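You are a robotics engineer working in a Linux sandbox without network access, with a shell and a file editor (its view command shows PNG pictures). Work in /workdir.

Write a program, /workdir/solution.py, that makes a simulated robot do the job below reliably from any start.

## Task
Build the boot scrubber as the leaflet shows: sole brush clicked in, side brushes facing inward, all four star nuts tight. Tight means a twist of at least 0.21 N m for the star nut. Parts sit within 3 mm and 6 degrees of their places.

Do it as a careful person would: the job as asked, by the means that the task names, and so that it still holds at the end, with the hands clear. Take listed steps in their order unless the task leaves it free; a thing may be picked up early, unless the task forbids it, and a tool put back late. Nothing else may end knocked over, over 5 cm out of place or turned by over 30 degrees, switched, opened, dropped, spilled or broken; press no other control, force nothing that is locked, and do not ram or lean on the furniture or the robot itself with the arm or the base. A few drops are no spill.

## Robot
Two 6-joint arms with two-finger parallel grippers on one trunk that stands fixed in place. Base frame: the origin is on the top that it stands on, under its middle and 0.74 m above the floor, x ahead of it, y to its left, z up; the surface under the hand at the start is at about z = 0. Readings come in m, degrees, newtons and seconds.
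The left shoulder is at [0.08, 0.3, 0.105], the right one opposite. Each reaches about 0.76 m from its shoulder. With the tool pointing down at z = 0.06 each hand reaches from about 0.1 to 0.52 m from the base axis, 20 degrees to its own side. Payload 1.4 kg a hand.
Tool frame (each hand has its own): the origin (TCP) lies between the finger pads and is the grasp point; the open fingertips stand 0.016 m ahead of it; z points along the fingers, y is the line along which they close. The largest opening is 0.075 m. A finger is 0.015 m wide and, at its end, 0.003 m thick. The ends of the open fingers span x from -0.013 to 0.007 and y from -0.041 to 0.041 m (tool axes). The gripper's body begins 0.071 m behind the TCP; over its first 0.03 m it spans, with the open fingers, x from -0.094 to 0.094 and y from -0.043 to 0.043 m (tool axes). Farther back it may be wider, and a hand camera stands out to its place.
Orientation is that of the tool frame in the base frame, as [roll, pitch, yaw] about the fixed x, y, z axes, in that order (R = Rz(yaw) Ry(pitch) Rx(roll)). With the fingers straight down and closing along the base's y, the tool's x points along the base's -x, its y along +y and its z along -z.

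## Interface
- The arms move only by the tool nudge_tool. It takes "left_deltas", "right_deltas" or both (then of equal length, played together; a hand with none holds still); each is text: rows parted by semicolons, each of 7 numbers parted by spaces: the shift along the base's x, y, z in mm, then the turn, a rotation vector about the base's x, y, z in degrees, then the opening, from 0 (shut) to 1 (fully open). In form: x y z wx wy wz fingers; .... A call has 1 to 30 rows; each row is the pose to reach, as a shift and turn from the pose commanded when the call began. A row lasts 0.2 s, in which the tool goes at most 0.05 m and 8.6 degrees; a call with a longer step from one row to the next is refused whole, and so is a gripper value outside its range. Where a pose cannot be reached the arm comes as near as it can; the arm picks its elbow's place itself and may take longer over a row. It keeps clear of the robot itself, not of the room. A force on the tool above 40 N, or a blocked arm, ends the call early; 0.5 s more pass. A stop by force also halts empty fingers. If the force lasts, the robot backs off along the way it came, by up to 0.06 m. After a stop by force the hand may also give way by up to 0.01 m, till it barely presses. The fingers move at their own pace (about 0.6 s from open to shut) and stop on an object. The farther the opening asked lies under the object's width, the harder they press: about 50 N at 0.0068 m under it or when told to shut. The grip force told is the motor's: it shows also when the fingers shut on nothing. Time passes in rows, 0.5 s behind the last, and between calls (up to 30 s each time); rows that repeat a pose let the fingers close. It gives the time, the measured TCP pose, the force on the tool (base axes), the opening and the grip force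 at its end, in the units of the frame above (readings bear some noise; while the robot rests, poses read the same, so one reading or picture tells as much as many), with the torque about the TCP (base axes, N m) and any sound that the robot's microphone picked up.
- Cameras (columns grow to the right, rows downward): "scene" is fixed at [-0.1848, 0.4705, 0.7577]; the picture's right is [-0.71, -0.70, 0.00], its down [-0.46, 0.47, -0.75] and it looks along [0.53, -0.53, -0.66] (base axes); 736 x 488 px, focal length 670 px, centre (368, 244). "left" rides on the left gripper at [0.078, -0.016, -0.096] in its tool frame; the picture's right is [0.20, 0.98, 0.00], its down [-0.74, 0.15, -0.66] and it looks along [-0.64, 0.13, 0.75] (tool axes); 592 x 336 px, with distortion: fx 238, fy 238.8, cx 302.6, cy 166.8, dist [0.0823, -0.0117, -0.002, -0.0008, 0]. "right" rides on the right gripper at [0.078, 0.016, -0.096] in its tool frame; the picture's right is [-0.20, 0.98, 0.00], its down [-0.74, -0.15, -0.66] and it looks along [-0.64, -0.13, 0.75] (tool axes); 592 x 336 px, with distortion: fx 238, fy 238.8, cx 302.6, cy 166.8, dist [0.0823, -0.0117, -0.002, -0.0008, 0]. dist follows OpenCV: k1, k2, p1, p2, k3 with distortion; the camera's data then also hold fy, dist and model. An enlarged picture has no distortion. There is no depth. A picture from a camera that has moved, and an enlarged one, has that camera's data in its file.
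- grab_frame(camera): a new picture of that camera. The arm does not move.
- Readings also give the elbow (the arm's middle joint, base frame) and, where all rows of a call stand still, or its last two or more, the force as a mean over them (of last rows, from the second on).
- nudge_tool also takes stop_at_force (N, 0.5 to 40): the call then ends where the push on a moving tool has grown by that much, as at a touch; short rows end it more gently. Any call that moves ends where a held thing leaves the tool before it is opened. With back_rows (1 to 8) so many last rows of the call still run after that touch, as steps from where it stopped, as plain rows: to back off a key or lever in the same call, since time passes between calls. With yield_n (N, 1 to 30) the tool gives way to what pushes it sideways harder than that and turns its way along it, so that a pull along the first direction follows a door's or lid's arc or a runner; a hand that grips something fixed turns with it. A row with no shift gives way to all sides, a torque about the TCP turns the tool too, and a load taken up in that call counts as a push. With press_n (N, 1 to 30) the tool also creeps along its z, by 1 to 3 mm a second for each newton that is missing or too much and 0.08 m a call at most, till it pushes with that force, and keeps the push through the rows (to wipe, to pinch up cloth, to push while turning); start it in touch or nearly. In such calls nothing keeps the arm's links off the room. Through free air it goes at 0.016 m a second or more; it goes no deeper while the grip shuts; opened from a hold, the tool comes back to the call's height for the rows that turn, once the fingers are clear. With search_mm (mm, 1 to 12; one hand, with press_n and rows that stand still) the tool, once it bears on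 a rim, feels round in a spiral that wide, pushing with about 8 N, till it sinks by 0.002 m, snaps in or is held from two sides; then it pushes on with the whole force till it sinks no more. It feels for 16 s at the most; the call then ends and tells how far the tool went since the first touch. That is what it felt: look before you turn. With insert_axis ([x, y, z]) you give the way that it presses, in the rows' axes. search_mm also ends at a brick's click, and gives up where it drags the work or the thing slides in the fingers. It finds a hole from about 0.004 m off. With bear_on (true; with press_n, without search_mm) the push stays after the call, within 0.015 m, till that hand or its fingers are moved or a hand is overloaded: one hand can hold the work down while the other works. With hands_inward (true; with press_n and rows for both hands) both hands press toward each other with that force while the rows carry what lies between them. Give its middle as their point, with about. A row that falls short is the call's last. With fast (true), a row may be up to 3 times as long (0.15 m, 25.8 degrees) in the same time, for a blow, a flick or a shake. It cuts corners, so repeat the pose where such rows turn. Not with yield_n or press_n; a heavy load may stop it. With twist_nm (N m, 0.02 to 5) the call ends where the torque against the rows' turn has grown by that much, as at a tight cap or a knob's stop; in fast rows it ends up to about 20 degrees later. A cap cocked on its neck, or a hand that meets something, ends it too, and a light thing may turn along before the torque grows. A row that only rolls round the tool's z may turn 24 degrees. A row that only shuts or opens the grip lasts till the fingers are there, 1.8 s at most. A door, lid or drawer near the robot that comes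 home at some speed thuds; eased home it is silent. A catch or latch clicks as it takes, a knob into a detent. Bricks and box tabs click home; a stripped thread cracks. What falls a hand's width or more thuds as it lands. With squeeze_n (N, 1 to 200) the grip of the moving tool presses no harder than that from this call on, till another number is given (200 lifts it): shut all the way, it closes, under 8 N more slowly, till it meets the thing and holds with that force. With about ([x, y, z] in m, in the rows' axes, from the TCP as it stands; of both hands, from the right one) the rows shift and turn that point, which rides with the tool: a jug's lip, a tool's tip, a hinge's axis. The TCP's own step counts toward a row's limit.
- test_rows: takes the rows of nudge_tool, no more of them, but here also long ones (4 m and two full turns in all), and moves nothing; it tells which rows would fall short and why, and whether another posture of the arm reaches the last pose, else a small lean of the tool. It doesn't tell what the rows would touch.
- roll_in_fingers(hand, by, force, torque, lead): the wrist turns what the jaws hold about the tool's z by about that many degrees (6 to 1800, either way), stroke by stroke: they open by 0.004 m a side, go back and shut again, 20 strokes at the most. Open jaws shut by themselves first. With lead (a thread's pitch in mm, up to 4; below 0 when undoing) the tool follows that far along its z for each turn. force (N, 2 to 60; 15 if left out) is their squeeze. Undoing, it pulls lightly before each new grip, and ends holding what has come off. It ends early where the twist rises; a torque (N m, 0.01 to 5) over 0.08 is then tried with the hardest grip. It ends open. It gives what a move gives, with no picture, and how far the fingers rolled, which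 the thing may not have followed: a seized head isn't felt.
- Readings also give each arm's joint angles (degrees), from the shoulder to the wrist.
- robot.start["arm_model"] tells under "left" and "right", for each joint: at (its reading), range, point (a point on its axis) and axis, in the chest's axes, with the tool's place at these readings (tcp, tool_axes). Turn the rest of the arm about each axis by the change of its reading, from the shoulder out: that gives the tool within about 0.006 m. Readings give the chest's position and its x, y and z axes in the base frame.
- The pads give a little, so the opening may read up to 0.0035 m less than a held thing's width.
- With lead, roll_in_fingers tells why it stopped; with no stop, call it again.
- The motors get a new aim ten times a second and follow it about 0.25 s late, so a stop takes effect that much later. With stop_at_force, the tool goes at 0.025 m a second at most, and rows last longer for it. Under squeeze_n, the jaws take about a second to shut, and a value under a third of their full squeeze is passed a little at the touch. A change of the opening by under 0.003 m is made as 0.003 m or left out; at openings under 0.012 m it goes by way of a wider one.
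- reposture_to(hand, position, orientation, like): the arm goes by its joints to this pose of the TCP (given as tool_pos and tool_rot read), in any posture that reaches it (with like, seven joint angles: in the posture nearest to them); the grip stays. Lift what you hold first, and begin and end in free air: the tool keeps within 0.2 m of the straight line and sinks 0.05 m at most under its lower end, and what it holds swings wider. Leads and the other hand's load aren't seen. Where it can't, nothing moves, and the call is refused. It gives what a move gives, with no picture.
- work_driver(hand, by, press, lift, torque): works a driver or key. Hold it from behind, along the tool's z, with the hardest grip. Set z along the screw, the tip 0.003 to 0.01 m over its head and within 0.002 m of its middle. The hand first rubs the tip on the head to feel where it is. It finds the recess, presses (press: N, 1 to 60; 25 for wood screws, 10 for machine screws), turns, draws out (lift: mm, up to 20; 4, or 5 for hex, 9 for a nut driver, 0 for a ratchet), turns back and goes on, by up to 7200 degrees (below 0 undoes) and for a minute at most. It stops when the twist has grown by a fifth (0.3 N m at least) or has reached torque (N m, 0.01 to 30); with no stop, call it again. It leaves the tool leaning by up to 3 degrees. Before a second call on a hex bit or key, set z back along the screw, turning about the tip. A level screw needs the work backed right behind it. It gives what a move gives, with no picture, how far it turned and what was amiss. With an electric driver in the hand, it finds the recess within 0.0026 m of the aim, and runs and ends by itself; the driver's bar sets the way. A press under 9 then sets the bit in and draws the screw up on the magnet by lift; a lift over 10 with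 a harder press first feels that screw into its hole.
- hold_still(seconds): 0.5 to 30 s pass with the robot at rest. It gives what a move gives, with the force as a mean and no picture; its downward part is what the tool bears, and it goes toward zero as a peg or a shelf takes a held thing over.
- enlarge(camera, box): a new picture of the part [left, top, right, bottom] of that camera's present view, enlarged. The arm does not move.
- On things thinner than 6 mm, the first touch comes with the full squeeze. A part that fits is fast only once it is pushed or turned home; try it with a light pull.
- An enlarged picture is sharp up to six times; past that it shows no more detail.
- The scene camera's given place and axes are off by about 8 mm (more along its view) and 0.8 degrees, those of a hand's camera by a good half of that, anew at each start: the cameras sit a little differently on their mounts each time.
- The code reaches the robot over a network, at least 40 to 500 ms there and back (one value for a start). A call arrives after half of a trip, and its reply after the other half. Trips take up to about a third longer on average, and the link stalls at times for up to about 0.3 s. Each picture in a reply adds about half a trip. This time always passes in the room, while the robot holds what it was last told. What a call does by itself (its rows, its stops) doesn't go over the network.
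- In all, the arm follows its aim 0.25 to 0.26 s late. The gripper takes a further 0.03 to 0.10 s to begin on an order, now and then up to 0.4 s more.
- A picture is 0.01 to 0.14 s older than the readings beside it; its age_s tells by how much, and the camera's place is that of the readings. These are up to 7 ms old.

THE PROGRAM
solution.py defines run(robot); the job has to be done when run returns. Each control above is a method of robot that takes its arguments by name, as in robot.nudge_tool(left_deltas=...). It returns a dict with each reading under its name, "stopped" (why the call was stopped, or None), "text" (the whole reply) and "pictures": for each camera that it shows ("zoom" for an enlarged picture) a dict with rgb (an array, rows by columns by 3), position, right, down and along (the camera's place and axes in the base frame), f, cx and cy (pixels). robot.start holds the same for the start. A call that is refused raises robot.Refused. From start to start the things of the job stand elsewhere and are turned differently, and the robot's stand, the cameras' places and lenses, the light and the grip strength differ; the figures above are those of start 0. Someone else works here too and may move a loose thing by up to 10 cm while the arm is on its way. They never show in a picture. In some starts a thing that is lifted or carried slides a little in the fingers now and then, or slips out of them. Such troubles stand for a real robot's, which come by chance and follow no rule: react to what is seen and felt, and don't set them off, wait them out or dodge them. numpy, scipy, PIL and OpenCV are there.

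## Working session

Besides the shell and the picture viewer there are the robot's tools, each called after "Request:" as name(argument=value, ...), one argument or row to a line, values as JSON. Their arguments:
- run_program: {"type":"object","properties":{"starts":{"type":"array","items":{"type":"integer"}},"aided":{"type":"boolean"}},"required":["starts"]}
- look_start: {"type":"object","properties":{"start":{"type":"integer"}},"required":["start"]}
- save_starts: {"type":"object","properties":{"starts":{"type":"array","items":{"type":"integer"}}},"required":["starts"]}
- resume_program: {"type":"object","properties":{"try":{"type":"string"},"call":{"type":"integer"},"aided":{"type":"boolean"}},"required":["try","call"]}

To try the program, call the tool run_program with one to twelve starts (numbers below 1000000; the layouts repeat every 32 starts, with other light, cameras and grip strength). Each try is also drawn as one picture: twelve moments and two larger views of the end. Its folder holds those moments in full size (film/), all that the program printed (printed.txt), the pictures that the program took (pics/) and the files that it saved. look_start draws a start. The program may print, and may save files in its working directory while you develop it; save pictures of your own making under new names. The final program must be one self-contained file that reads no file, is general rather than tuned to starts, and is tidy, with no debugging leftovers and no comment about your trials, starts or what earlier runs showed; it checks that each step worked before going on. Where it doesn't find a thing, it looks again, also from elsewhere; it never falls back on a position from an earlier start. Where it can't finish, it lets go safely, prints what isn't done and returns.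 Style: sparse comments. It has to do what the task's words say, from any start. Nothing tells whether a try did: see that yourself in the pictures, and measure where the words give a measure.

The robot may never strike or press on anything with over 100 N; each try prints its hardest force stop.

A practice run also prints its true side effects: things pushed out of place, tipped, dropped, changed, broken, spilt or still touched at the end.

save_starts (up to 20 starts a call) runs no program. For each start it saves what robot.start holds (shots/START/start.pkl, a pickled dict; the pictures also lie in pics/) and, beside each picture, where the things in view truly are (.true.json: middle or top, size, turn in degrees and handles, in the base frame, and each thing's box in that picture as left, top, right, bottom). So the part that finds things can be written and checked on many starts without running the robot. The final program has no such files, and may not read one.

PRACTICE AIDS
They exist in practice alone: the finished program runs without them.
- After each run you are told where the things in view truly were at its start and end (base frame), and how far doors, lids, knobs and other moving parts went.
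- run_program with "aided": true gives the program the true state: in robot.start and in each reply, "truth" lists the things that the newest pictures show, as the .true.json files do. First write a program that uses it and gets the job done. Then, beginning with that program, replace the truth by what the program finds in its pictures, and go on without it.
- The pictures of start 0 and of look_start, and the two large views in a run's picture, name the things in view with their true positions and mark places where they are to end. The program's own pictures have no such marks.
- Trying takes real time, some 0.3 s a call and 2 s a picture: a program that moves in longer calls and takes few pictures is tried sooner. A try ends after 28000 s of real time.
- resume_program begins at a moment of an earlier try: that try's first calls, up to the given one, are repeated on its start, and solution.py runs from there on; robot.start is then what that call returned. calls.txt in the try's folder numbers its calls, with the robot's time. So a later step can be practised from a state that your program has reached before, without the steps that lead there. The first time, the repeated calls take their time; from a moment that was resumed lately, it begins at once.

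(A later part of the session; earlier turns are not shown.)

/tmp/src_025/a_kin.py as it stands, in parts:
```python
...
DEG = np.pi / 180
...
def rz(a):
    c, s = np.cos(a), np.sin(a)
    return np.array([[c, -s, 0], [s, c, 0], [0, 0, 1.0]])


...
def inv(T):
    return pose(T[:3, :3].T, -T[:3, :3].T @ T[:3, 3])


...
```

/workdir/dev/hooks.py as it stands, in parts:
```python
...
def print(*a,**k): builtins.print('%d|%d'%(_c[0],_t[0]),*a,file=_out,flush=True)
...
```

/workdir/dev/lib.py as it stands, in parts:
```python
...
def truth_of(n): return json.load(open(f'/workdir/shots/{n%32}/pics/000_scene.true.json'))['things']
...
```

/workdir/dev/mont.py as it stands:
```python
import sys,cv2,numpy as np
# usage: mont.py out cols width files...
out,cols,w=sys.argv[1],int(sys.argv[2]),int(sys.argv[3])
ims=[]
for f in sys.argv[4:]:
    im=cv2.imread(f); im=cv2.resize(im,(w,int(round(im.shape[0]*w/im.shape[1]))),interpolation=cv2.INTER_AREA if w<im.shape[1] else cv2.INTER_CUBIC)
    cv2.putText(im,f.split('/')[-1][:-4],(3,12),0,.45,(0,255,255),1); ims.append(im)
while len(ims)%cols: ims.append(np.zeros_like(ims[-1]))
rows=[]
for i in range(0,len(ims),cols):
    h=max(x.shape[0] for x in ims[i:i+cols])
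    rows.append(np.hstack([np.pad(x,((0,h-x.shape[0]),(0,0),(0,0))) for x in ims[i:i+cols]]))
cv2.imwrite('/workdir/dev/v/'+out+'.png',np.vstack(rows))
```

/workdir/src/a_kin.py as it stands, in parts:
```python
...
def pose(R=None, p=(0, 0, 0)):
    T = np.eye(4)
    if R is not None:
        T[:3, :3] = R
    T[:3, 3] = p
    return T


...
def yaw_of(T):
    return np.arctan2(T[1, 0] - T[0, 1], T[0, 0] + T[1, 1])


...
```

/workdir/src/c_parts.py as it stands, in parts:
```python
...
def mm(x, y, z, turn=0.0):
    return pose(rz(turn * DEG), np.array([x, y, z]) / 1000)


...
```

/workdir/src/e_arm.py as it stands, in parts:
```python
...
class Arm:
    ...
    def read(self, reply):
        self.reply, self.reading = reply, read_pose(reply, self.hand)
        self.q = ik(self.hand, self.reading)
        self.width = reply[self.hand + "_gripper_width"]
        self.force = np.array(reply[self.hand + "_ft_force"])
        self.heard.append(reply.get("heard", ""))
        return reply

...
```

```bash
cd /workdir && python3 - <<'E'
exec(open('dev/lib.py').read())
for n in range(32):
    tr={t['name']:t for t in truth_of(n)}
    b,l=tr.get('long peg board'),tr.get('leaflet')
    if not b or not l: print(n,'-',bool(b),bool(l));continue
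    B=pose(rz(b['yaw']*DEG),[*b['centre'][:2],0]);B=B@pose(rz(np.pi*(B[:3,1]@B[:3,3]<0)))
    L=inv(B)@pose(rz(l['yaw']*DEG),[*l['centre'][:2],0])@mm(0,-96.5,0)
    print(n,L[:2,3]*1000,'%.0f'%(yaw_of(L)/DEG),b['centre'],b['yaw'],l['centre'],l['yaw'])
E
grep -v "frame\|cover" runs/025_start80/out.txt | cut -c1-200 | tail -22; python3 dev/mont.py a 2 800 runs/025_start80/film/00* runs/025_start80/film/11*
```

```text
0 [-124.68   87.51] -1 [0.5, -0.19, 0.01] -90.0 [0.684, -0.067, 0.133] -91.0
1 [-140.    87.5] 0 [0.5, -0.14, 0.01] -90.0 [0.684, 0.0, 0.133] -90.0
2 [-238.   104.5] 0 [0.5, -0.04, 0.01] -90.0 [0.701, 0.198, 0.133] -90.0
3 [-240.32  100.51] 1 [0.5, -0.14, 0.01] -90.0 [0.697, 0.102, 0.133] -89.0
4 [-175.8    92.31] 1 [0.396, -0.099, 0.01] -135.0 [0.655, -0.107, 0.133] -134.0
5 [-153.68   80.51] -1 [0.449, -0.037, 0.01] -90.0 [0.626, 0.115, 0.133] -91.0
6 [-160.05   93.63] -3 [0.5, -0.14, 0.01] -90.0 [0.69, 0.015, 0.133] -93.0
7 [-140.    87.5] 0 [0.5, -0.14, 0.01] -90.0 [0.684, 0.0, 0.133] -90.0
8 [-128.    96.5] 0 [0.5, -0.24, 0.01] -90.0 [0.693, -0.112, 0.133] -90.0
9 [-117.09   92.57] -2 [0.498, 0.01, 0.01] -89.0 [0.685, 0.127, 0.133] -91.0
10 [-189.32   89.51] 1 [0.5, -0.09, 0.01] -90.0 [0.686, 0.101, 0.133] -89.0
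11 [-236.68   91.51] -1 [0.5, -0.19, 0.01] -90.0 [0.688, 0.045, 0.133] -91.0
12 - True False
13 [-141.95   66.63] 3 [0.503, -0.044, 0.01] -90.0 [0.666, 0.103, 0.133] -87.0
14 [-128.68   94.51] -1 [0.5, -0.04, 0.01] -90.0 [0.691, 0.087, 0.133] -91.0
15 [-140.    87.5] 0 [0.5, -0.14, 0.01] -90.0 [0.684, 0.0, 0.133] -90.0
16 [-26.9   75.69] 9 [0.5, -0.24, 0.01] -90.0 [0.671, -0.198, 0.133] -81.0
17 [-121.    82.5] 0 [0.5, -0.04, 0.01] -90.0 [0.679, 0.081, 0.133] -90.0
18 [-184.99  109.04] -3 [0.443, -0.147, 0.01] -88.0 [0.642, 0.04, 0.133] -91.0
19 [-158.95   96.63] 3 [0.5, -0.14, 0.01] -90.0 [0.693, 0.024, 0.133] -87.0
20 [-155.18   84.28] 1 [0.517, -0.129, 0.01] -89.0 [0.695, 0.031, 0.133] -88.0
21 [-165.63   97.56] 2 [0.443, -0.109, 0.01] -90.0 [0.637, 0.06, 0.133] -88.0
22 [-139.03   97.97] 1 [0.396, -0.099, 0.01] -135.0 [0.633, -0.137, 0.133] -134.0
23 [-121.95   94.63] 3 [0.5, -0.04, 0.01] -90.0 [0.691, 0.087, 0.133] -87.0
24 [-179.    81.5] 0 [0.5, -0.14, 0.01] -90.0 [0.678, 0.039, 0.133] -90.0
25 [-121.95  118.65] -1 [0.482, 0.02, 0.01] -89.0 [0.695, 0.144, 0.133] -90.0
26 [-139.64  100.01] -3 [0.494, 0.072, 0.01] -89.0 [0.688, 0.21, 0.133] -92.0
27 [-253.68   99.51] -1 [0.5, -0.24, 0.01] -90.0 [0.696, 0.012, 0.133] -91.0
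28 [-148.93   94.9 ] -3 [0.51, -0.084, 0.01] -85.0 [0.688, 0.076, 0.133] -88.0
29 [-128.19   72.08] 0 [0.51, 0.143, 0.01] -88.0 [0.674, 0.277, 0.133] -88.0
30 [-194.63   92.56] 2 [0.5, -0.24, 0.01] -90.0 [0.689, -0.042, 0.133] -88.0
31 [-160.66  101.96] 2 [0.482, -0.144, 0.01] -92.0 [0.686, 0.013, 0.133] -90.0
68|128   route None cpu 0.1
68|128   route None cpu 0.0
68|128   route None cpu 0.1
68|128   route None cpu 0.0
68|128   route None cpu 0.0
68|128   route None cpu 0.0
68|128   get_clear right 0
69|132   glide right at [242.43 -82.75 258.14] err [ 0.15  0.33 -1.06] dq [ 0.02  0.1   0.16 -0.13 -0.05  0.05] F [-0.3 -0.8 -1. ] M [0.02, -0.03, -0.01] w 75.0
80|142 ADOPT board 0.62 0.70(503,-241,@1) 0.37(503,-28,@0) 0.33(503,-345,@0)
116|204 ADOPT board 0.62 0.70(503,-241,@1) 0.39(503,-39,@0) 0.33(503,-343,@0)
149|265 ADOPT board 0.62 0.71(503,-241,@1) 0.38(504,-28,@0) 0.33(503,-343,@0)
149|265 Stopped: the leaflet and the wall behind it aren't to be seen
150|276   grip left at [ 98.81 568.26 220.24] err [-0.29 -3.66 -0.23] dq [-0.11 -0.39  0.25  0.55  0.12 -0.26] F [-0.5 -1.1 -1.5] M [-0.02, -0.01, 0.0] w 75.0
151|277   grip left at [ 98.81 568.26 220.24] err [-0.29 -3.66 -0.23] dq [-0.11 -0.39  0.25  0.55  0.12 -0.26] F [0.8 0.  0.5] M [0.03, 0.0, -0.02] w 75.0
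151|277   get_clear left 1
152|280   glide left at [ 97.55 554.1  255.33] err [ 1.01 -0.   -0.86] dq [-0.34 -0.28  0.52 -0.46  0.32 -0.48] F [ 0.6 -1.2 -0.3] M [0.0, 0.02, 0.02] w 75.0
154|282   grip right at [ 103.19 -572.14  217.  ] err [ 1.65  1.87 -0.8 ] dq [ 0.19  0.18 -0.11  0.53  0.29  0.25] F [-0.5 -0.9  0.7] M [0.07, 0.01, 0.0] w 75.0
155|283   grip right at [ 103.19 -572.14  217.  ] err [ 1.65  1.87 -0.8 ] dq [ 0.19  0.18 -0.11  0.53  0.29  0.25] F [-0.2 -0.5  0. ] M [0.05, -0.03, 0.04] w 75.0
155|283   get_clear right 1
156|285   glide right at [ 100.06 -558.41  252.05] err [ 2.46 -1.59 -1.71] dq [ 0.34  0.18  0.32 -0.53  0.08  0.47] F [ 1.  0. -1.] M [-0.01, -0.02, -0.05] w 75.0
157|286 Not done: 1 sole brush not in place; 1 scraper bar not in place; 4 sleeve not in place; 2 side brush not in place; 4 nut not in place; the sole brush isn't clicked in; 4 nut not tight
157|286 CPU 47 s, 334 MB
```

View /workdir/dev/v/a.png

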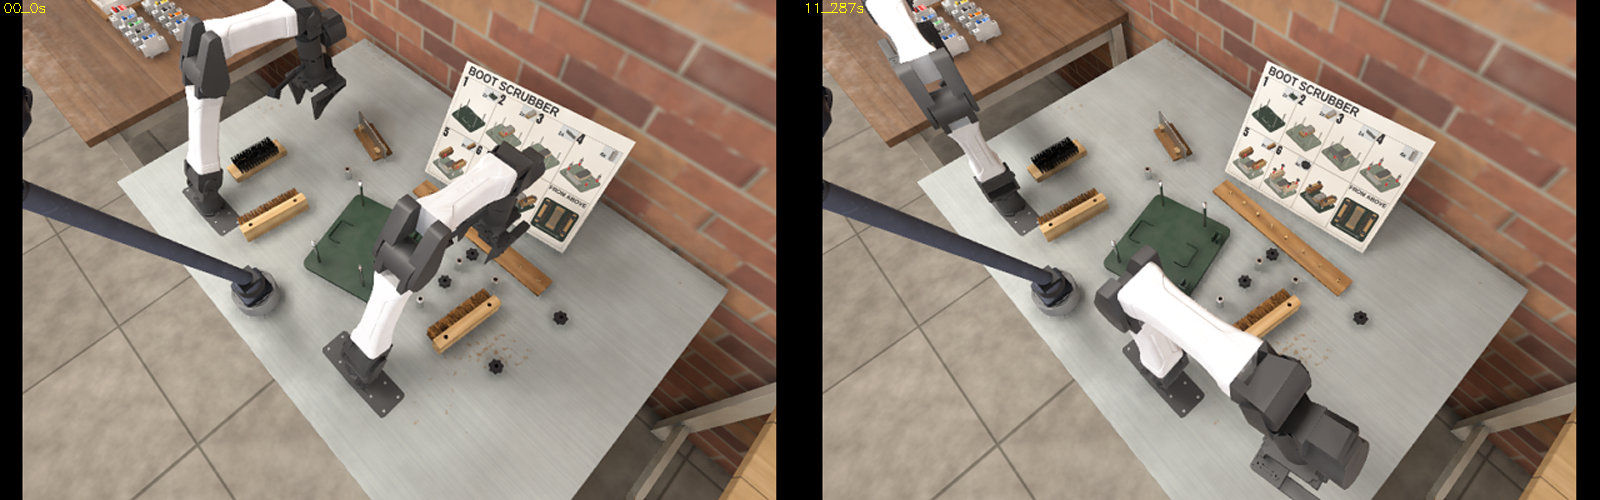

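```bash
cd /workdir && wc -l src/*.py && ls dev runs | head -150
```

```text
   168 src/a_kin.py
   316 src/b_vis.py
   189 src/c_parts.py
   140 src/d_cal.py
   191 src/e_arm.py
   277 src/f_cell.py
   105 src/fz_tumbled.py
   446 src/g_survey.py
   199 src/h_plan.py
   387 src/i_job.py
  2418 total
dev:
af.py
blob.py
cal.pkl
cl.py
col.py
cr.py
dims.py
dl.py
ds.py
ed.py
ev.py
ev2.py
ext.py
fing.py
fr.py
guard.py
guard2.py
guard3.py
held.py
hooks.py
kin0.py
layouts.py
lib.py
ly.py
m1.py
mont.py
nut1.py
nut2.py
nut3.py
oddness.txt
offline.py
old_h_job.py
p_kin.py
p_models.py
p_probe.py
p_vis.py
pl.py
pl2.py
reg.py
rum.py
rum2.py
so.py
state.sh
sum.sh
t1.py
t10.py
t11.py
t12.py
t13.py
t2.py
t3.py
t4.py
t5.py
t6.py
t7.py
t8.py
t9.py
tools.py
top.py
v
x1.py
x2.py
x3.py
x4.py
x5.py
x6.py
y1.py
y2.py
y3.py
y4.py
y5.py
y6.py

runs:
002_start1
004_start0
005_start0
006_start0
007_start13
007_start16
007_start18
007_start21
008_start10
008_start13
008_start21
008_start3
009_start10
009_start3
010_start3
011_start2
012_start5
013_start10
013_start2
014_start1
014_start10
014_start2
015_start1
015_start14
015_start8
016_start1
016_start10
016_start14
016_start2
017_start14
017_start2
017_start5
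017_start8
018_start14
019_start14
020_start5
021_start0
021_start11
021_start15
021_start19
021_start20
021_start22
021_start3
021_start30
021_start31
021_start4
021_start6
021_start7
022_start14
022_start3
022_start31
022_start6
023_start1
023_start32
023_start39
023_start40
023_start44
023_start51
023_start54
023_start55
024_start40
025_start64
025_start71
025_start72
025_start75
025_start79
025_start80
025_start87
025_start91
025_start93
025_start94
```

```bash
cd /workdir && cat src/a_kin.py src/b_vis.py
```

```text
"""Builds the boot scrubber: sole brush, scraper bar, spacer sleeves, side brushes, star nuts."""
from collections import namedtuple
from contextlib import suppress
from copy import copy
from functools import lru_cache, partial
from itertools import permutations

import cv2
import numpy as np
from scipy.linalg import block_diag
from scipy.spatial import ConvexHull
from scipy.spatial.transform import Rotation

HANDS = ("left", "right")
UP = np.array([0.0, 0.0, 1.0])
DEG = np.pi / 180


def rot(v):
    return cv2.Rodrigues(np.asarray(v, float))[0]


def rotvec(R):
    v = np.array([R[2, 1] - R[1, 2], R[0, 2] - R[2, 0], R[1, 0] - R[0, 1]]) / 2
    sin, cos = np.linalg.norm(v), (np.trace(R) - 1) / 2
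    return v * np.arctan2(sin, cos) / max(sin, 1e-12) if cos > -0.9 else Rotation.from_matrix(R).as_rotvec()


def rz(a):
    c, s = np.cos(a), np.sin(a)
    return np.array([[c, -s, 0], [s, c, 0], [0, 0, 1.0]])


def ry(a):
    c, s = np.cos(a), np.sin(a)
    return np.array([[c, 0, s], [0, 1.0, 0], [-s, 0, c]])


def rx(a):
    c, s = np.cos(a), np.sin(a)
    return np.array([[1.0, 0, 0], [0, c, -s], [0, s, c]])


def pose(R=None, p=(0, 0, 0)):
    T = np.eye(4)
    if R is not None:
        T[:3, :3] = R
    T[:3, 3] = p
    return T


def inv(T):
    return pose(T[:3, :3].T, -T[:3, :3].T @ T[:3, 3])


def apply(T, P):
    return np.asarray(P, float) @ T[:3, :3].T + T[:3, 3]


def unit(v):
    v = np.asarray(v, float)
    return v / (np.linalg.norm(v, axis=-1, keepdims=True) + 1e-12)


def wrap(a):
    return (a + np.pi) % (2 * np.pi) - np.pi


def ramp(x, a, b):
    return np.clip((x - a) / (b - a), 0, 1)


def twist(x):
    return pose(rot(x[3:6]), x[:3])


def untwist(T):
    return np.r_[T[:3, 3], rotvec(T[:3, :3])]


def shifted(T, d):
    return pose(T[:3, :3], T[:3, 3] + d)


def backed(T, d):
    return shifted(T, -d * T[:3, 2])


def between(A, B, u):
    return pose(rot(u * rotvec(B[:3, :3] @ A[:3, :3].T)) @ A[:3, :3], A[:3, 3] + u * (B[:3, 3] - A[:3, 3]))


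def apart(A, B):
    """Distance and angle between two poses."""
    cos = (np.sum(A[:3, :3] * B[:3, :3]) - 1) / 2
    return np.linalg.norm(A[:3, 3] - B[:3, 3]), np.arccos(np.clip(cos, -1, 1))


def yaw_of(T):
    return np.arctan2(T[1, 0] - T[0, 1], T[0, 0] + T[1, 1])


# ---------------------------------------------------------------- arm geometry

BASE = {"left": np.array([0.06, 0.3, 0.105]), "right": np.array([0.06, -0.3, 0.105])}
Q_LOW = np.radians([-148, -88, 22, -88, -88, -118])
Q_HIGH = np.radians([148, 118, 175, 88, 88, 118])
FLANGE = np.array([[0, 0, 1.0], [0, 1, 0], [-1, 0, 0]])
FORE = np.hypot(0.245, 0.06)
FORE_TILT = np.arctan2(0.06, 0.245)


def chain(hand, q):
    """Tool pose, and the point and axis of each joint."""
    R1 = rz(q[0])
    R2 = R1 @ ry(q[1])
    R3 = R1 @ ry(q[1] + q[2] - np.pi / 2)
    R4 = R1 @ ry(q[1] + q[2] + q[3] - np.pi / 2)
    R6 = R4 @ rz(q[4]) @ rx(q[5])
    shoulder = BASE[hand] + R1[:, 0] * 0.02
    elbow = shoulder + R2[:, 2] * 0.264
    wrist = elbow + R3 @ [0.245, 0, 0.06]
    centre = wrist + R4[:, 0] * 0.074
    T = pose(R6 @ FLANGE, centre + R6 @ [0.1663, 0, -0.044])
    points = np.array([BASE[hand], shoulder, elbow, wrist, centre, centre])
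    return T, points, np.array([UP, R1[:, 1], R1[:, 1], R1[:, 1], R4[:, 2], R6[:, 0]])


def fk(hand, q):
    return chain(hand, q)[0]


def ik(hand, T):
    """Joint angles for a tool pose, limits unchecked; None beyond the arm's length."""
    R6 = T[:3, :3] @ FLANGE.T
    w = T[:3, 3] - R6 @ [0.1663, 0, -0.044] - BASE[hand]
    q1 = np.arctan2(w[1], w[0])
    A = rz(-q1) @ R6
    q5 = np.arcsin(np.clip(A[1, 0], -1, 1))
    pitch = np.arctan2(-A[2, 0], A[0, 0])
    q6 = np.arctan2(-A[1, 2], A[1, 1])
    r = np.hypot(w[0], w[1]) - 0.02 - 0.074 * np.cos(pitch)
    z = w[2] + 0.074 * np.sin(pitch)
    d = np.hypot(r, z)
    if not 0.05 < d < 0.264 + FORE - 1e-4:
        return None
    q2 = np.arctan2(r, z) - np.arccos((0.264 ** 2 + d * d - FORE ** 2) / (2 * 0.264 * d))
    q3 = np.pi + FORE_TILT - np.arccos((0.264 ** 2 + FORE ** 2 - d * d) / (2 * 0.264 * FORE))
    return np.array([q1, q2, q3, wrap(pitch - q2 - q3 + np.pi / 2), q5, q6])


def margin(q):
    """Degrees to the nearest joint limit."""
    return -90.0 if q is None else float(np.degrees(min((q - Q_LOW).min(), (Q_HIGH - q).min())))


def bearing(hand, point):
    return np.arctan2(*(point - BASE[hand])[1::-1])


def read_pose(reply, hand):
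    R = Rotation.from_euler("xyz", reply[hand + "_tool_rot"], degrees=True).as_matrix()
    return pose(R, reply[hand + "_tool_pos"])


def tool_down(heading, lean=0.0):
    """Fingers down, the camera behind them as seen along heading, the tips leaning toward heading."""
    return rz(heading) @ ry(np.pi / 2 - lean) @ FLANGE


# ---------------------------------------------------------------- pictures and shapes

GREEN, WOOD, DARK, METAL, HOLE = range(5)


def sample(img, uv):
    flat = np.ascontiguousarray(uv.reshape(-1, 2), np.float32)
    grid = np.pad(flat, ((0, -len(flat) % 512), (0, 0))).reshape(-1, 512, 2)
    out = cv2.remap(img, grid, None, cv2.INTER_LINEAR, borderMode=cv2.BORDER_REPLICATE)
    return out.reshape(-1, *img.shape[2:])[:len(flat)].reshape(uv.shape[:-1] + img.shape[2:])


def grey_balance(rgb):
    """Channel gains that make the table neutral."""
    px = cv2.blur(rgb, (5, 5))[::3, ::3].reshape(-1, 3).astype(np.float32) + 4
    px = px[(px.mean(1) > 70) & (px.max(1) < 250)]
    log = np.log(px) - np.log(px).mean(1, keepdims=True)
    mid = np.zeros(3)
    for width in (0.1, 0.07, 0.05, 0.035, 0.025, 0.025):
        w = np.exp(-0.5 * ((log - mid) ** 2).sum(1) / width ** 2) + 1e-12
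        mid = w @ log / w.sum()
    return np.exp(-mid).astype(np.float32)


class View:
    """A picture with its lens; T is the camera's pose, hides are shapes (with poses) in the way."""

    def __init__(self, pic, gains):
        axes = np.array([pic["right"], pic["down"], pic["along"]], float).T
        u, _, vt = np.linalg.svd(axes)
        self.T = pose(u @ vt, pic["position"])
        self.f = np.array([pic["f"], pic.get("fy", pic["f"])], float)
        self.c = np.array([pic["cx"], pic["cy"]], float) - 0.5
        self.dist = np.array(pic["dist"], float) if "dist" in pic else None
        self.rgb, self.gains = pic["rgb"], gains
        self.size = np.array(self.rgb.shape[1::-1])
        self.hides, self.free = [], None

    @lru_cache(maxsize=8)
    def maps(self):
        """Smoothed colour, and how much each pixel looks like each material."""
        img = cv2.GaussianBlur(self.rgb.astype(np.float32) * self.gains, (0, 0), 0.8)
        r, g, b = cv2.split(np.log(img + 6))
        green = ramp(g - np.maximum(r, b * 0.5 + r * 0.5), 0.03, 0.09) * ramp(img[..., 1] - img[..., 0], 2, 5)
        wood = ramp(r - b, 0.2, 0.4) * ramp(g - b, 0.08, 0.2)
        dark = ramp(img.mean(2), 145, 105) * (1 - green) * (1 - wood)
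        return img, cv2.merge([green, wood, dark])

    def pixels(self, Pc):
        xy = Pc[..., :2] / np.maximum(Pc[..., 2:], 1e-4)
        if self.dist is not None:
            k1, k2, p1, p2, k3 = self.dist
            x, y = xy[..., 0], xy[..., 1]
            r2 = np.minimum(x * x + y * y, 3.0)
            k = 1 + r2 * (k1 + r2 * (k2 + r2 * k3))
            xy = np.stack([x * k + 2 * p1 * x * y + p2 * (r2 + 2 * x * x),
                           y * k + p1 * (r2 + 2 * y * y) + 2 * p2 * x * y], -1)
        return xy * self.f + self.c

    def project(self, P):
        return self.pixels(apply(inv(self.T), P))

    def rays(self, uv):
        xy = (np.asarray(uv, float) - self.c) / self.f
        if self.dist is not None:
            xy = cv2.undistortPoints(xy.reshape(-1, 1, 2), np.eye(3), self.dist).reshape(xy.shape)
        return np.concatenate([xy, np.ones_like(xy[..., :1])], -1) @ self.T[:3, :3].T

    def on_plane(self, uv, z):
        d = self.rays(uv)
        return self.T[:3, 3] + d * ((z - self.T[2, 3]) / np.minimum(d[..., 2:], -1e-3))

    def inside(self, uv, border=3):
        return ((uv > border) & (uv < self.size - 1 - border)).all(-1)


def ring(r, n=40, centre=(0, 0)):
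    a = np.arange(n) * 2 * np.pi / n
    return np.c_[np.cos(a), np.sin(a)] * np.reshape(r, (-1, 1)) + centre


def rect(x0, x1, y0, y1):
    (x0, x1), (y0, y1) = sorted((x0, x1)), sorted((y0, y1))
    return np.array([[x0, y0], [x1, y0], [x1, y1], [x0, y1]], float)


def rounded(hx, hy, r):
    a = np.linspace(0, np.pi / 2, 9)
    return np.vstack([np.c_[np.cos(a + k * np.pi / 2), np.sin(a + k * np.pi / 2)] * r + [sx * (hx - r), sy * (hy - r)]
                      for k, (sx, sy) in enumerate(((1, 1), (-1, 1), (-1, -1), (1, -1)))])


class Shape:
    """Edge samples and convex solids of a thing; the builders take mm."""

    def __init__(self, step=3.0):
        self.step = step
        self.rows, self.solids, self.hulls, self.cores = [], [], [], np.zeros((0, 3))

    def edge(self, a, b, n1, n2, smooth, stuff, weight):
        n = max(1, round(np.linalg.norm(b - a) / self.step))
        for u in (np.arange(n) + 0.5) / n if weight else ():
            self.rows.append([*(a + (b - a) * u) / 1000, *unit(b - a), *n1, *n2, smooth, stuff, weight])

    def solid(self, points, shrink=0.3):
        points = np.array(points, float) / 1000
        planes = ConvexHull(points).equations
        planes = planes[np.unique(planes.round(5), axis=0, return_index=True)[1]]
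        self.solids.append((planes, shrink / 1000))
        self.hulls.append(points)
        return self

    def prism(self, poly, z0, z1, stuff, top=1.0, side=1.0, foot=1.0, shrink=0.3):
        nxt = np.roll(poly, -1, 0)
        normals = np.c_[unit((nxt - poly)[:, ::-1] * [1, -1]), np.zeros(len(poly))]
        for i, (a, b, n) in enumerate(zip(poly, nxt, normals)):
            self.edge(np.r_[a, z1], np.r_[b, z1], UP, n, 0, stuff, top)
            self.edge(np.r_[b, z0], np.r_[a, z0], -UP, n, 0, stuff, foot)
            self.edge(np.r_[a, z0], np.r_[a, z1], normals[i - 1], n, len(poly) > 8, stuff, side)
        hull = poly[np.unique((poly @ ring(1, 16).T + 1e-6 * poly @ ring(1, 16)[:, ::-1].T).argmax(0))]
        hull = poly if len(poly) <= 8 else hull
        return self.solid([[*p, z] for p in hull for z in (z0, z1)], shrink)

    def bore(self, centre, r, z, facing=1, weight=1.5):
        poly = ring(r, 20, centre)[::facing]
        for a, b in zip(poly, np.roll(poly, -1, 0)):
            self.edge(np.r_[a, z], np.r_[b, z], UP * facing, np.zeros(3), 0, HOLE, weight)
        return self

    def core(self, look, xs, ys, zs):
        """Inner points that have this look from any side."""
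        self.look, self.cores = look, np.array([[x, y, z] for x in xs for y in ys for z in zs]) / 1000
        return self

    def done(self):
        rows = np.array(self.rows).reshape(-1, 15)
        self.P, self.D, self.n1, self.n2 = (rows[:, i:i + 3] for i in (0, 3, 6, 9))
        self.smooth, self.stuff, self.weight = rows[:, 12] > 0, rows[:, 13].astype(int), rows[:, 14]
        self.corners = np.vstack(self.hulls)
        self.low, self.high = self.corners.min(0), self.corners.max(0)
        self.middle = (self.low + self.high) / 2
        self.boxes = np.array([[h.min(0), h.max(0)] for h in self.hulls])
        return self

    def gap(self, P, r, within=0.03):
        """The least distance to balls (P, r) in this shape's frame, told up to within."""
        near = (np.maximum(self.low - P, P - self.high).max(1) - r) < within
        P, r, least = P[near], r[near], within
        for (planes, _), (low, high) in zip(self.solids, self.boxes) if len(P) else ():
            boxed = np.linalg.norm(np.maximum(np.maximum(low - P, P - high), 0), axis=1)
            near = boxed - r < least
            if near.any():
                d = (P[near] @ planes[:, :3].T + planes[:, 3]).max(1)
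                least = min(least, (np.where(d > 0, np.maximum(d, boxed[near]), d) - r[near]).min())
        return least

    def blocks(self, eye, P):
        """Which of the points P this shape hides from eye (both in its own frame)."""
        hit = np.zeros(len(P), bool)
        for planes, shrink in self.solids:
            at = planes[:, :3] @ eye + planes[:, 3] + shrink
            slope = (P - eye) @ planes[:, :3].T
            t = -at / np.where(np.abs(slope) < 1e-12, 1e-12, slope)
            enter = np.where(slope < 0, t, 0).max(1)
            leave = np.where(slope >= 0, t, 1).min(1)
            hit |= np.maximum(enter, 0) < np.minimum(leave, 1)
        return hit

    def seen_from(self, eye):
        """Indices of the visible samples, their tangents with the solid on the left, and which are outlines."""
        a = ((eye - self.P) * self.n1).sum(1) > 0
        b = ((eye - self.P) * self.n2).sum(1) > 0
        i = np.flatnonzero(np.where(self.smooth, a != b, a | b))
        i = i[~self.blocks(eye, self.P[i])]
        return i, self.D[i] * np.where(a[i], 1, -1)[:, None], (a != b)[i]


def joined(parts):
    """One shape made of several, each given with its pose and the weight of its edges."""
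    s = Shape()
    for part, T, weight in parts:
        turned = [v @ T[:3, :3].T for v in (part.D, part.n1, part.n2)]
        rows = np.column_stack([apply(T, part.P), *turned, part.smooth, part.stuff, part.weight * weight])
        s.rows += list(rows[rows[:, -1] > 0])
        s.solids += [(planes @ inv(T), shrink) for planes, shrink in part.solids]
        s.hulls += [apply(T, hull) for hull in part.hulls]
    return s.done()


def blackness(view, uv):
    light = ramp(sample(view.maps()[0], uv).mean(-1), 90, 55)
    return light * (1 - sample(view.maps()[1], uv)[..., GREEN])


def woodiness(view, uv):
    return np.maximum(sample(view.maps()[1], uv)[..., WOOD], blackness(view, uv))


def hidden(view, P, hides):
    out = np.zeros(len(P), bool)
    for shape, T in hides:
        G = inv(T)
        eye, middle = apply(G, view.T[:3, 3]), shape.middle
        Q = apply(G, P)
        d = unit(Q - eye)
        close = np.linalg.norm(np.cross(middle - eye, d), axis=1) < np.linalg.norm(shape.high - middle) + 0.003
        close &= ~out
        if close.any():
            out[close] = shape.blocks(eye, Q[close])
    return out


def edge_profiles(view, shape, T, reach, hides=()):
    """Edge strength along the normals of a shape at pose T."""
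    M = inv(view.T) @ T
    i, D, outline = shape.seen_from(inv(M)[:3, 3])
    Pc = apply(M, shape.P[i])
    uv = view.pixels(Pc)
    keep = (Pc[:, 2] > 0.02) & view.inside(uv)
    if view.free is not None and keep.any():
        keep &= sample(view.free, uv) > 0.5
    keep[keep] = ~hidden(view, apply(T, shape.P[i[keep]]), [*view.hides, *hides])
    i, D, outline, Pc, uv = i[keep], D[keep], outline[keep], Pc[keep], uv[keep]
    if not len(i):
        return None
    along = unit(view.pixels(Pc + 1e-4 * D @ M[:3, :3].T) - uv)
    out = along[:, ::-1] * [-1, 1]
    img, stuffs = view.maps()
    at = uv[:, None] + out[:, None] * np.arange(-reach - 4, reach + 5)[:, None]
    colour = sum(sample(img, at + along[:, None] * s) for s in (-1.5, 0, 1.5)) / 3
    grad = (colour[:, 4:-2] - colour[:, 2:-4]) / (colour[:, 3:-3].mean(2, keepdims=True) * 0.5 + 60)
    sharp = np.sqrt((grad ** 2).sum(2) + 3 * ((grad - grad.mean(2, keepdims=True)) ** 2).sum(2))
    stuff = shape.stuff[i]
    like = np.take_along_axis(sample(stuffs, at), np.minimum(stuff, DARK)[:, None, None], 2)[..., 0]
    inner, outer = like[:, :-6], like[:, 6:]
    trust = np.where(outline[:, None], inner * (1 - 0.6 * outer), 0.6 * inner * outer)
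    trust[stuff == METAL] = 0.8
    trust[stuff == HOLE] = 1
    trust *= (grad.mean(2) > 0) | ~((stuff == HOLE) | (stuff == DARK) & outline)[:, None]
    trust *= view.inside(at[:, 3:-3], 1)
    return dict(i=i, uv=uv, out=out, sharp=sharp, trust=trust)


def match_edges(view, shape, T, reach, hides=()):
    """For each visible sample of the shape, the nearest convincing edge."""
    e = edge_profiles(view, shape, T, reach, hides)
    if e is None:
        return None
    s = e["sharp"]
    mid = s[:, 1:-1]
    offsets = np.arange(-reach, reach + 1)
    worth = mid / (mid + 0.12) * ramp(mid, 0.025, 0.07) * e["trust"][:, 1:-1] * (mid >= s[:, :-2]) * (mid > s[:, 2:])
    k = (worth * np.exp(-0.7 * (offsets / reach) ** 2)).argmax(1)
    n = np.arange(len(k))
    a, b, c = s[n, k], s[n, k + 1], s[n, k + 2]
    shift = offsets[k] + np.clip(0.5 * (a - c) / np.minimum(a - 2 * b + c, -1e-6), -0.5, 0.5)
    return dict(P=shape.P[e["i"]], uv=e["uv"] + e["out"] * shift[:, None], out=e["out"],
                worth=worth[n, k], weight=shape.weight[e["i"]])


def filling(view, shape, T, hides):
    """How fully a shape's inner points look as they should, from 0 to 1."""
    P = apply(T, shape.cores)
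    Pc = apply(inv(view.T), P)
    uv = view.pixels(Pc)
    shown = (Pc[:, 2] > 0.02) & view.inside(uv) & ~hidden(view, P, [*view.hides, *hides])
    return ramp(shape.look(view, uv[shown]).mean(), 0.3, 0.85) if shown.sum() > 2 else 1.0


class Fit:
    """Fits a shape's pose to the edges in some views, from a guess T with the given spread (in its own frame).

    reaches are the search ranges in metres, round by round. support is the share of edges that were found.
    """

    def __init__(self, views, shape, T, spread, reaches, hides=(), start=None):
        spread = np.asarray(spread, float)
        prior = np.linalg.inv(spread) if spread.ndim == 2 else np.diag(spread ** -2)
        x = np.zeros(6) if start is None else np.array(start, float)
        self.T, self.x, self.info, self.support, self.count = T @ twist(x), x, np.zeros((6, 6)), 0.0, 0
        for reach in reaches:
            parts = [p for p in (self.rows(v, shape, reach, hides) for v in views) if p is not None]
            if not parts:
                self.support = 0.0
                break
            r, J, scale, weight, worth = (np.concatenate(c) for c in zip(*parts))
            dx = np.zeros(6)
            for shrink in (2.0, 1.4, 1.0, 0.8, 0.7, 0.7):
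                w = weight * worth / (1 + ((r + J @ dx) / (scale * shrink)) ** 2) ** 2 / (1.5 * scale) ** 2
                self.info = (J.T * w) @ J
                dx = -np.linalg.solve(prior + self.info, prior @ self.x + (J.T * w) @ r)
            self.T = self.T @ twist(dx)
            self.x = untwist(inv(T) @ self.T)
            near = np.exp(-0.5 * ((r + J @ dx) / np.maximum(scale, 1.2)) ** 2)
            self.support = float((weight * ramp(worth, 0, 0.3) * near).sum() / (weight.sum() + 10))
            self.count = len(r)
        self.cov = np.linalg.inv(prior + self.info)
        if len(shape.cores):
            self.support *= np.mean([filling(view, shape, self.T, hides) for view in views])

    def rows(self, view, shape, reach, hides):
        M = inv(view.T) @ self.T
        depth = max(np.linalg.norm(apply(M, shape.middle)), 0.08)
        px = int(np.clip(reach * view.f[0] / depth, 3, 60))
        m = match_edges(view, shape, self.T, px, hides)
        if m is None:
            return None
        moved = np.array([apply(M @ twist(d), m["P"]) for d in np.vstack([np.zeros(6), np.eye(6) * 1e-5])])
        r = ((view.pixels(moved) - m["uv"]) * m["out"]).sum(2)
        return r[0], (r[1:] - r[0]).T / 1e-5, np.full(len(r[0]), max(0.35 * px, 0.9)), m["weight"], m["worth"]


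def best_fit(starts, *args):
    return max((Fit(*args, start=x) for x in starts), key=lambda fit: fit.support)
```

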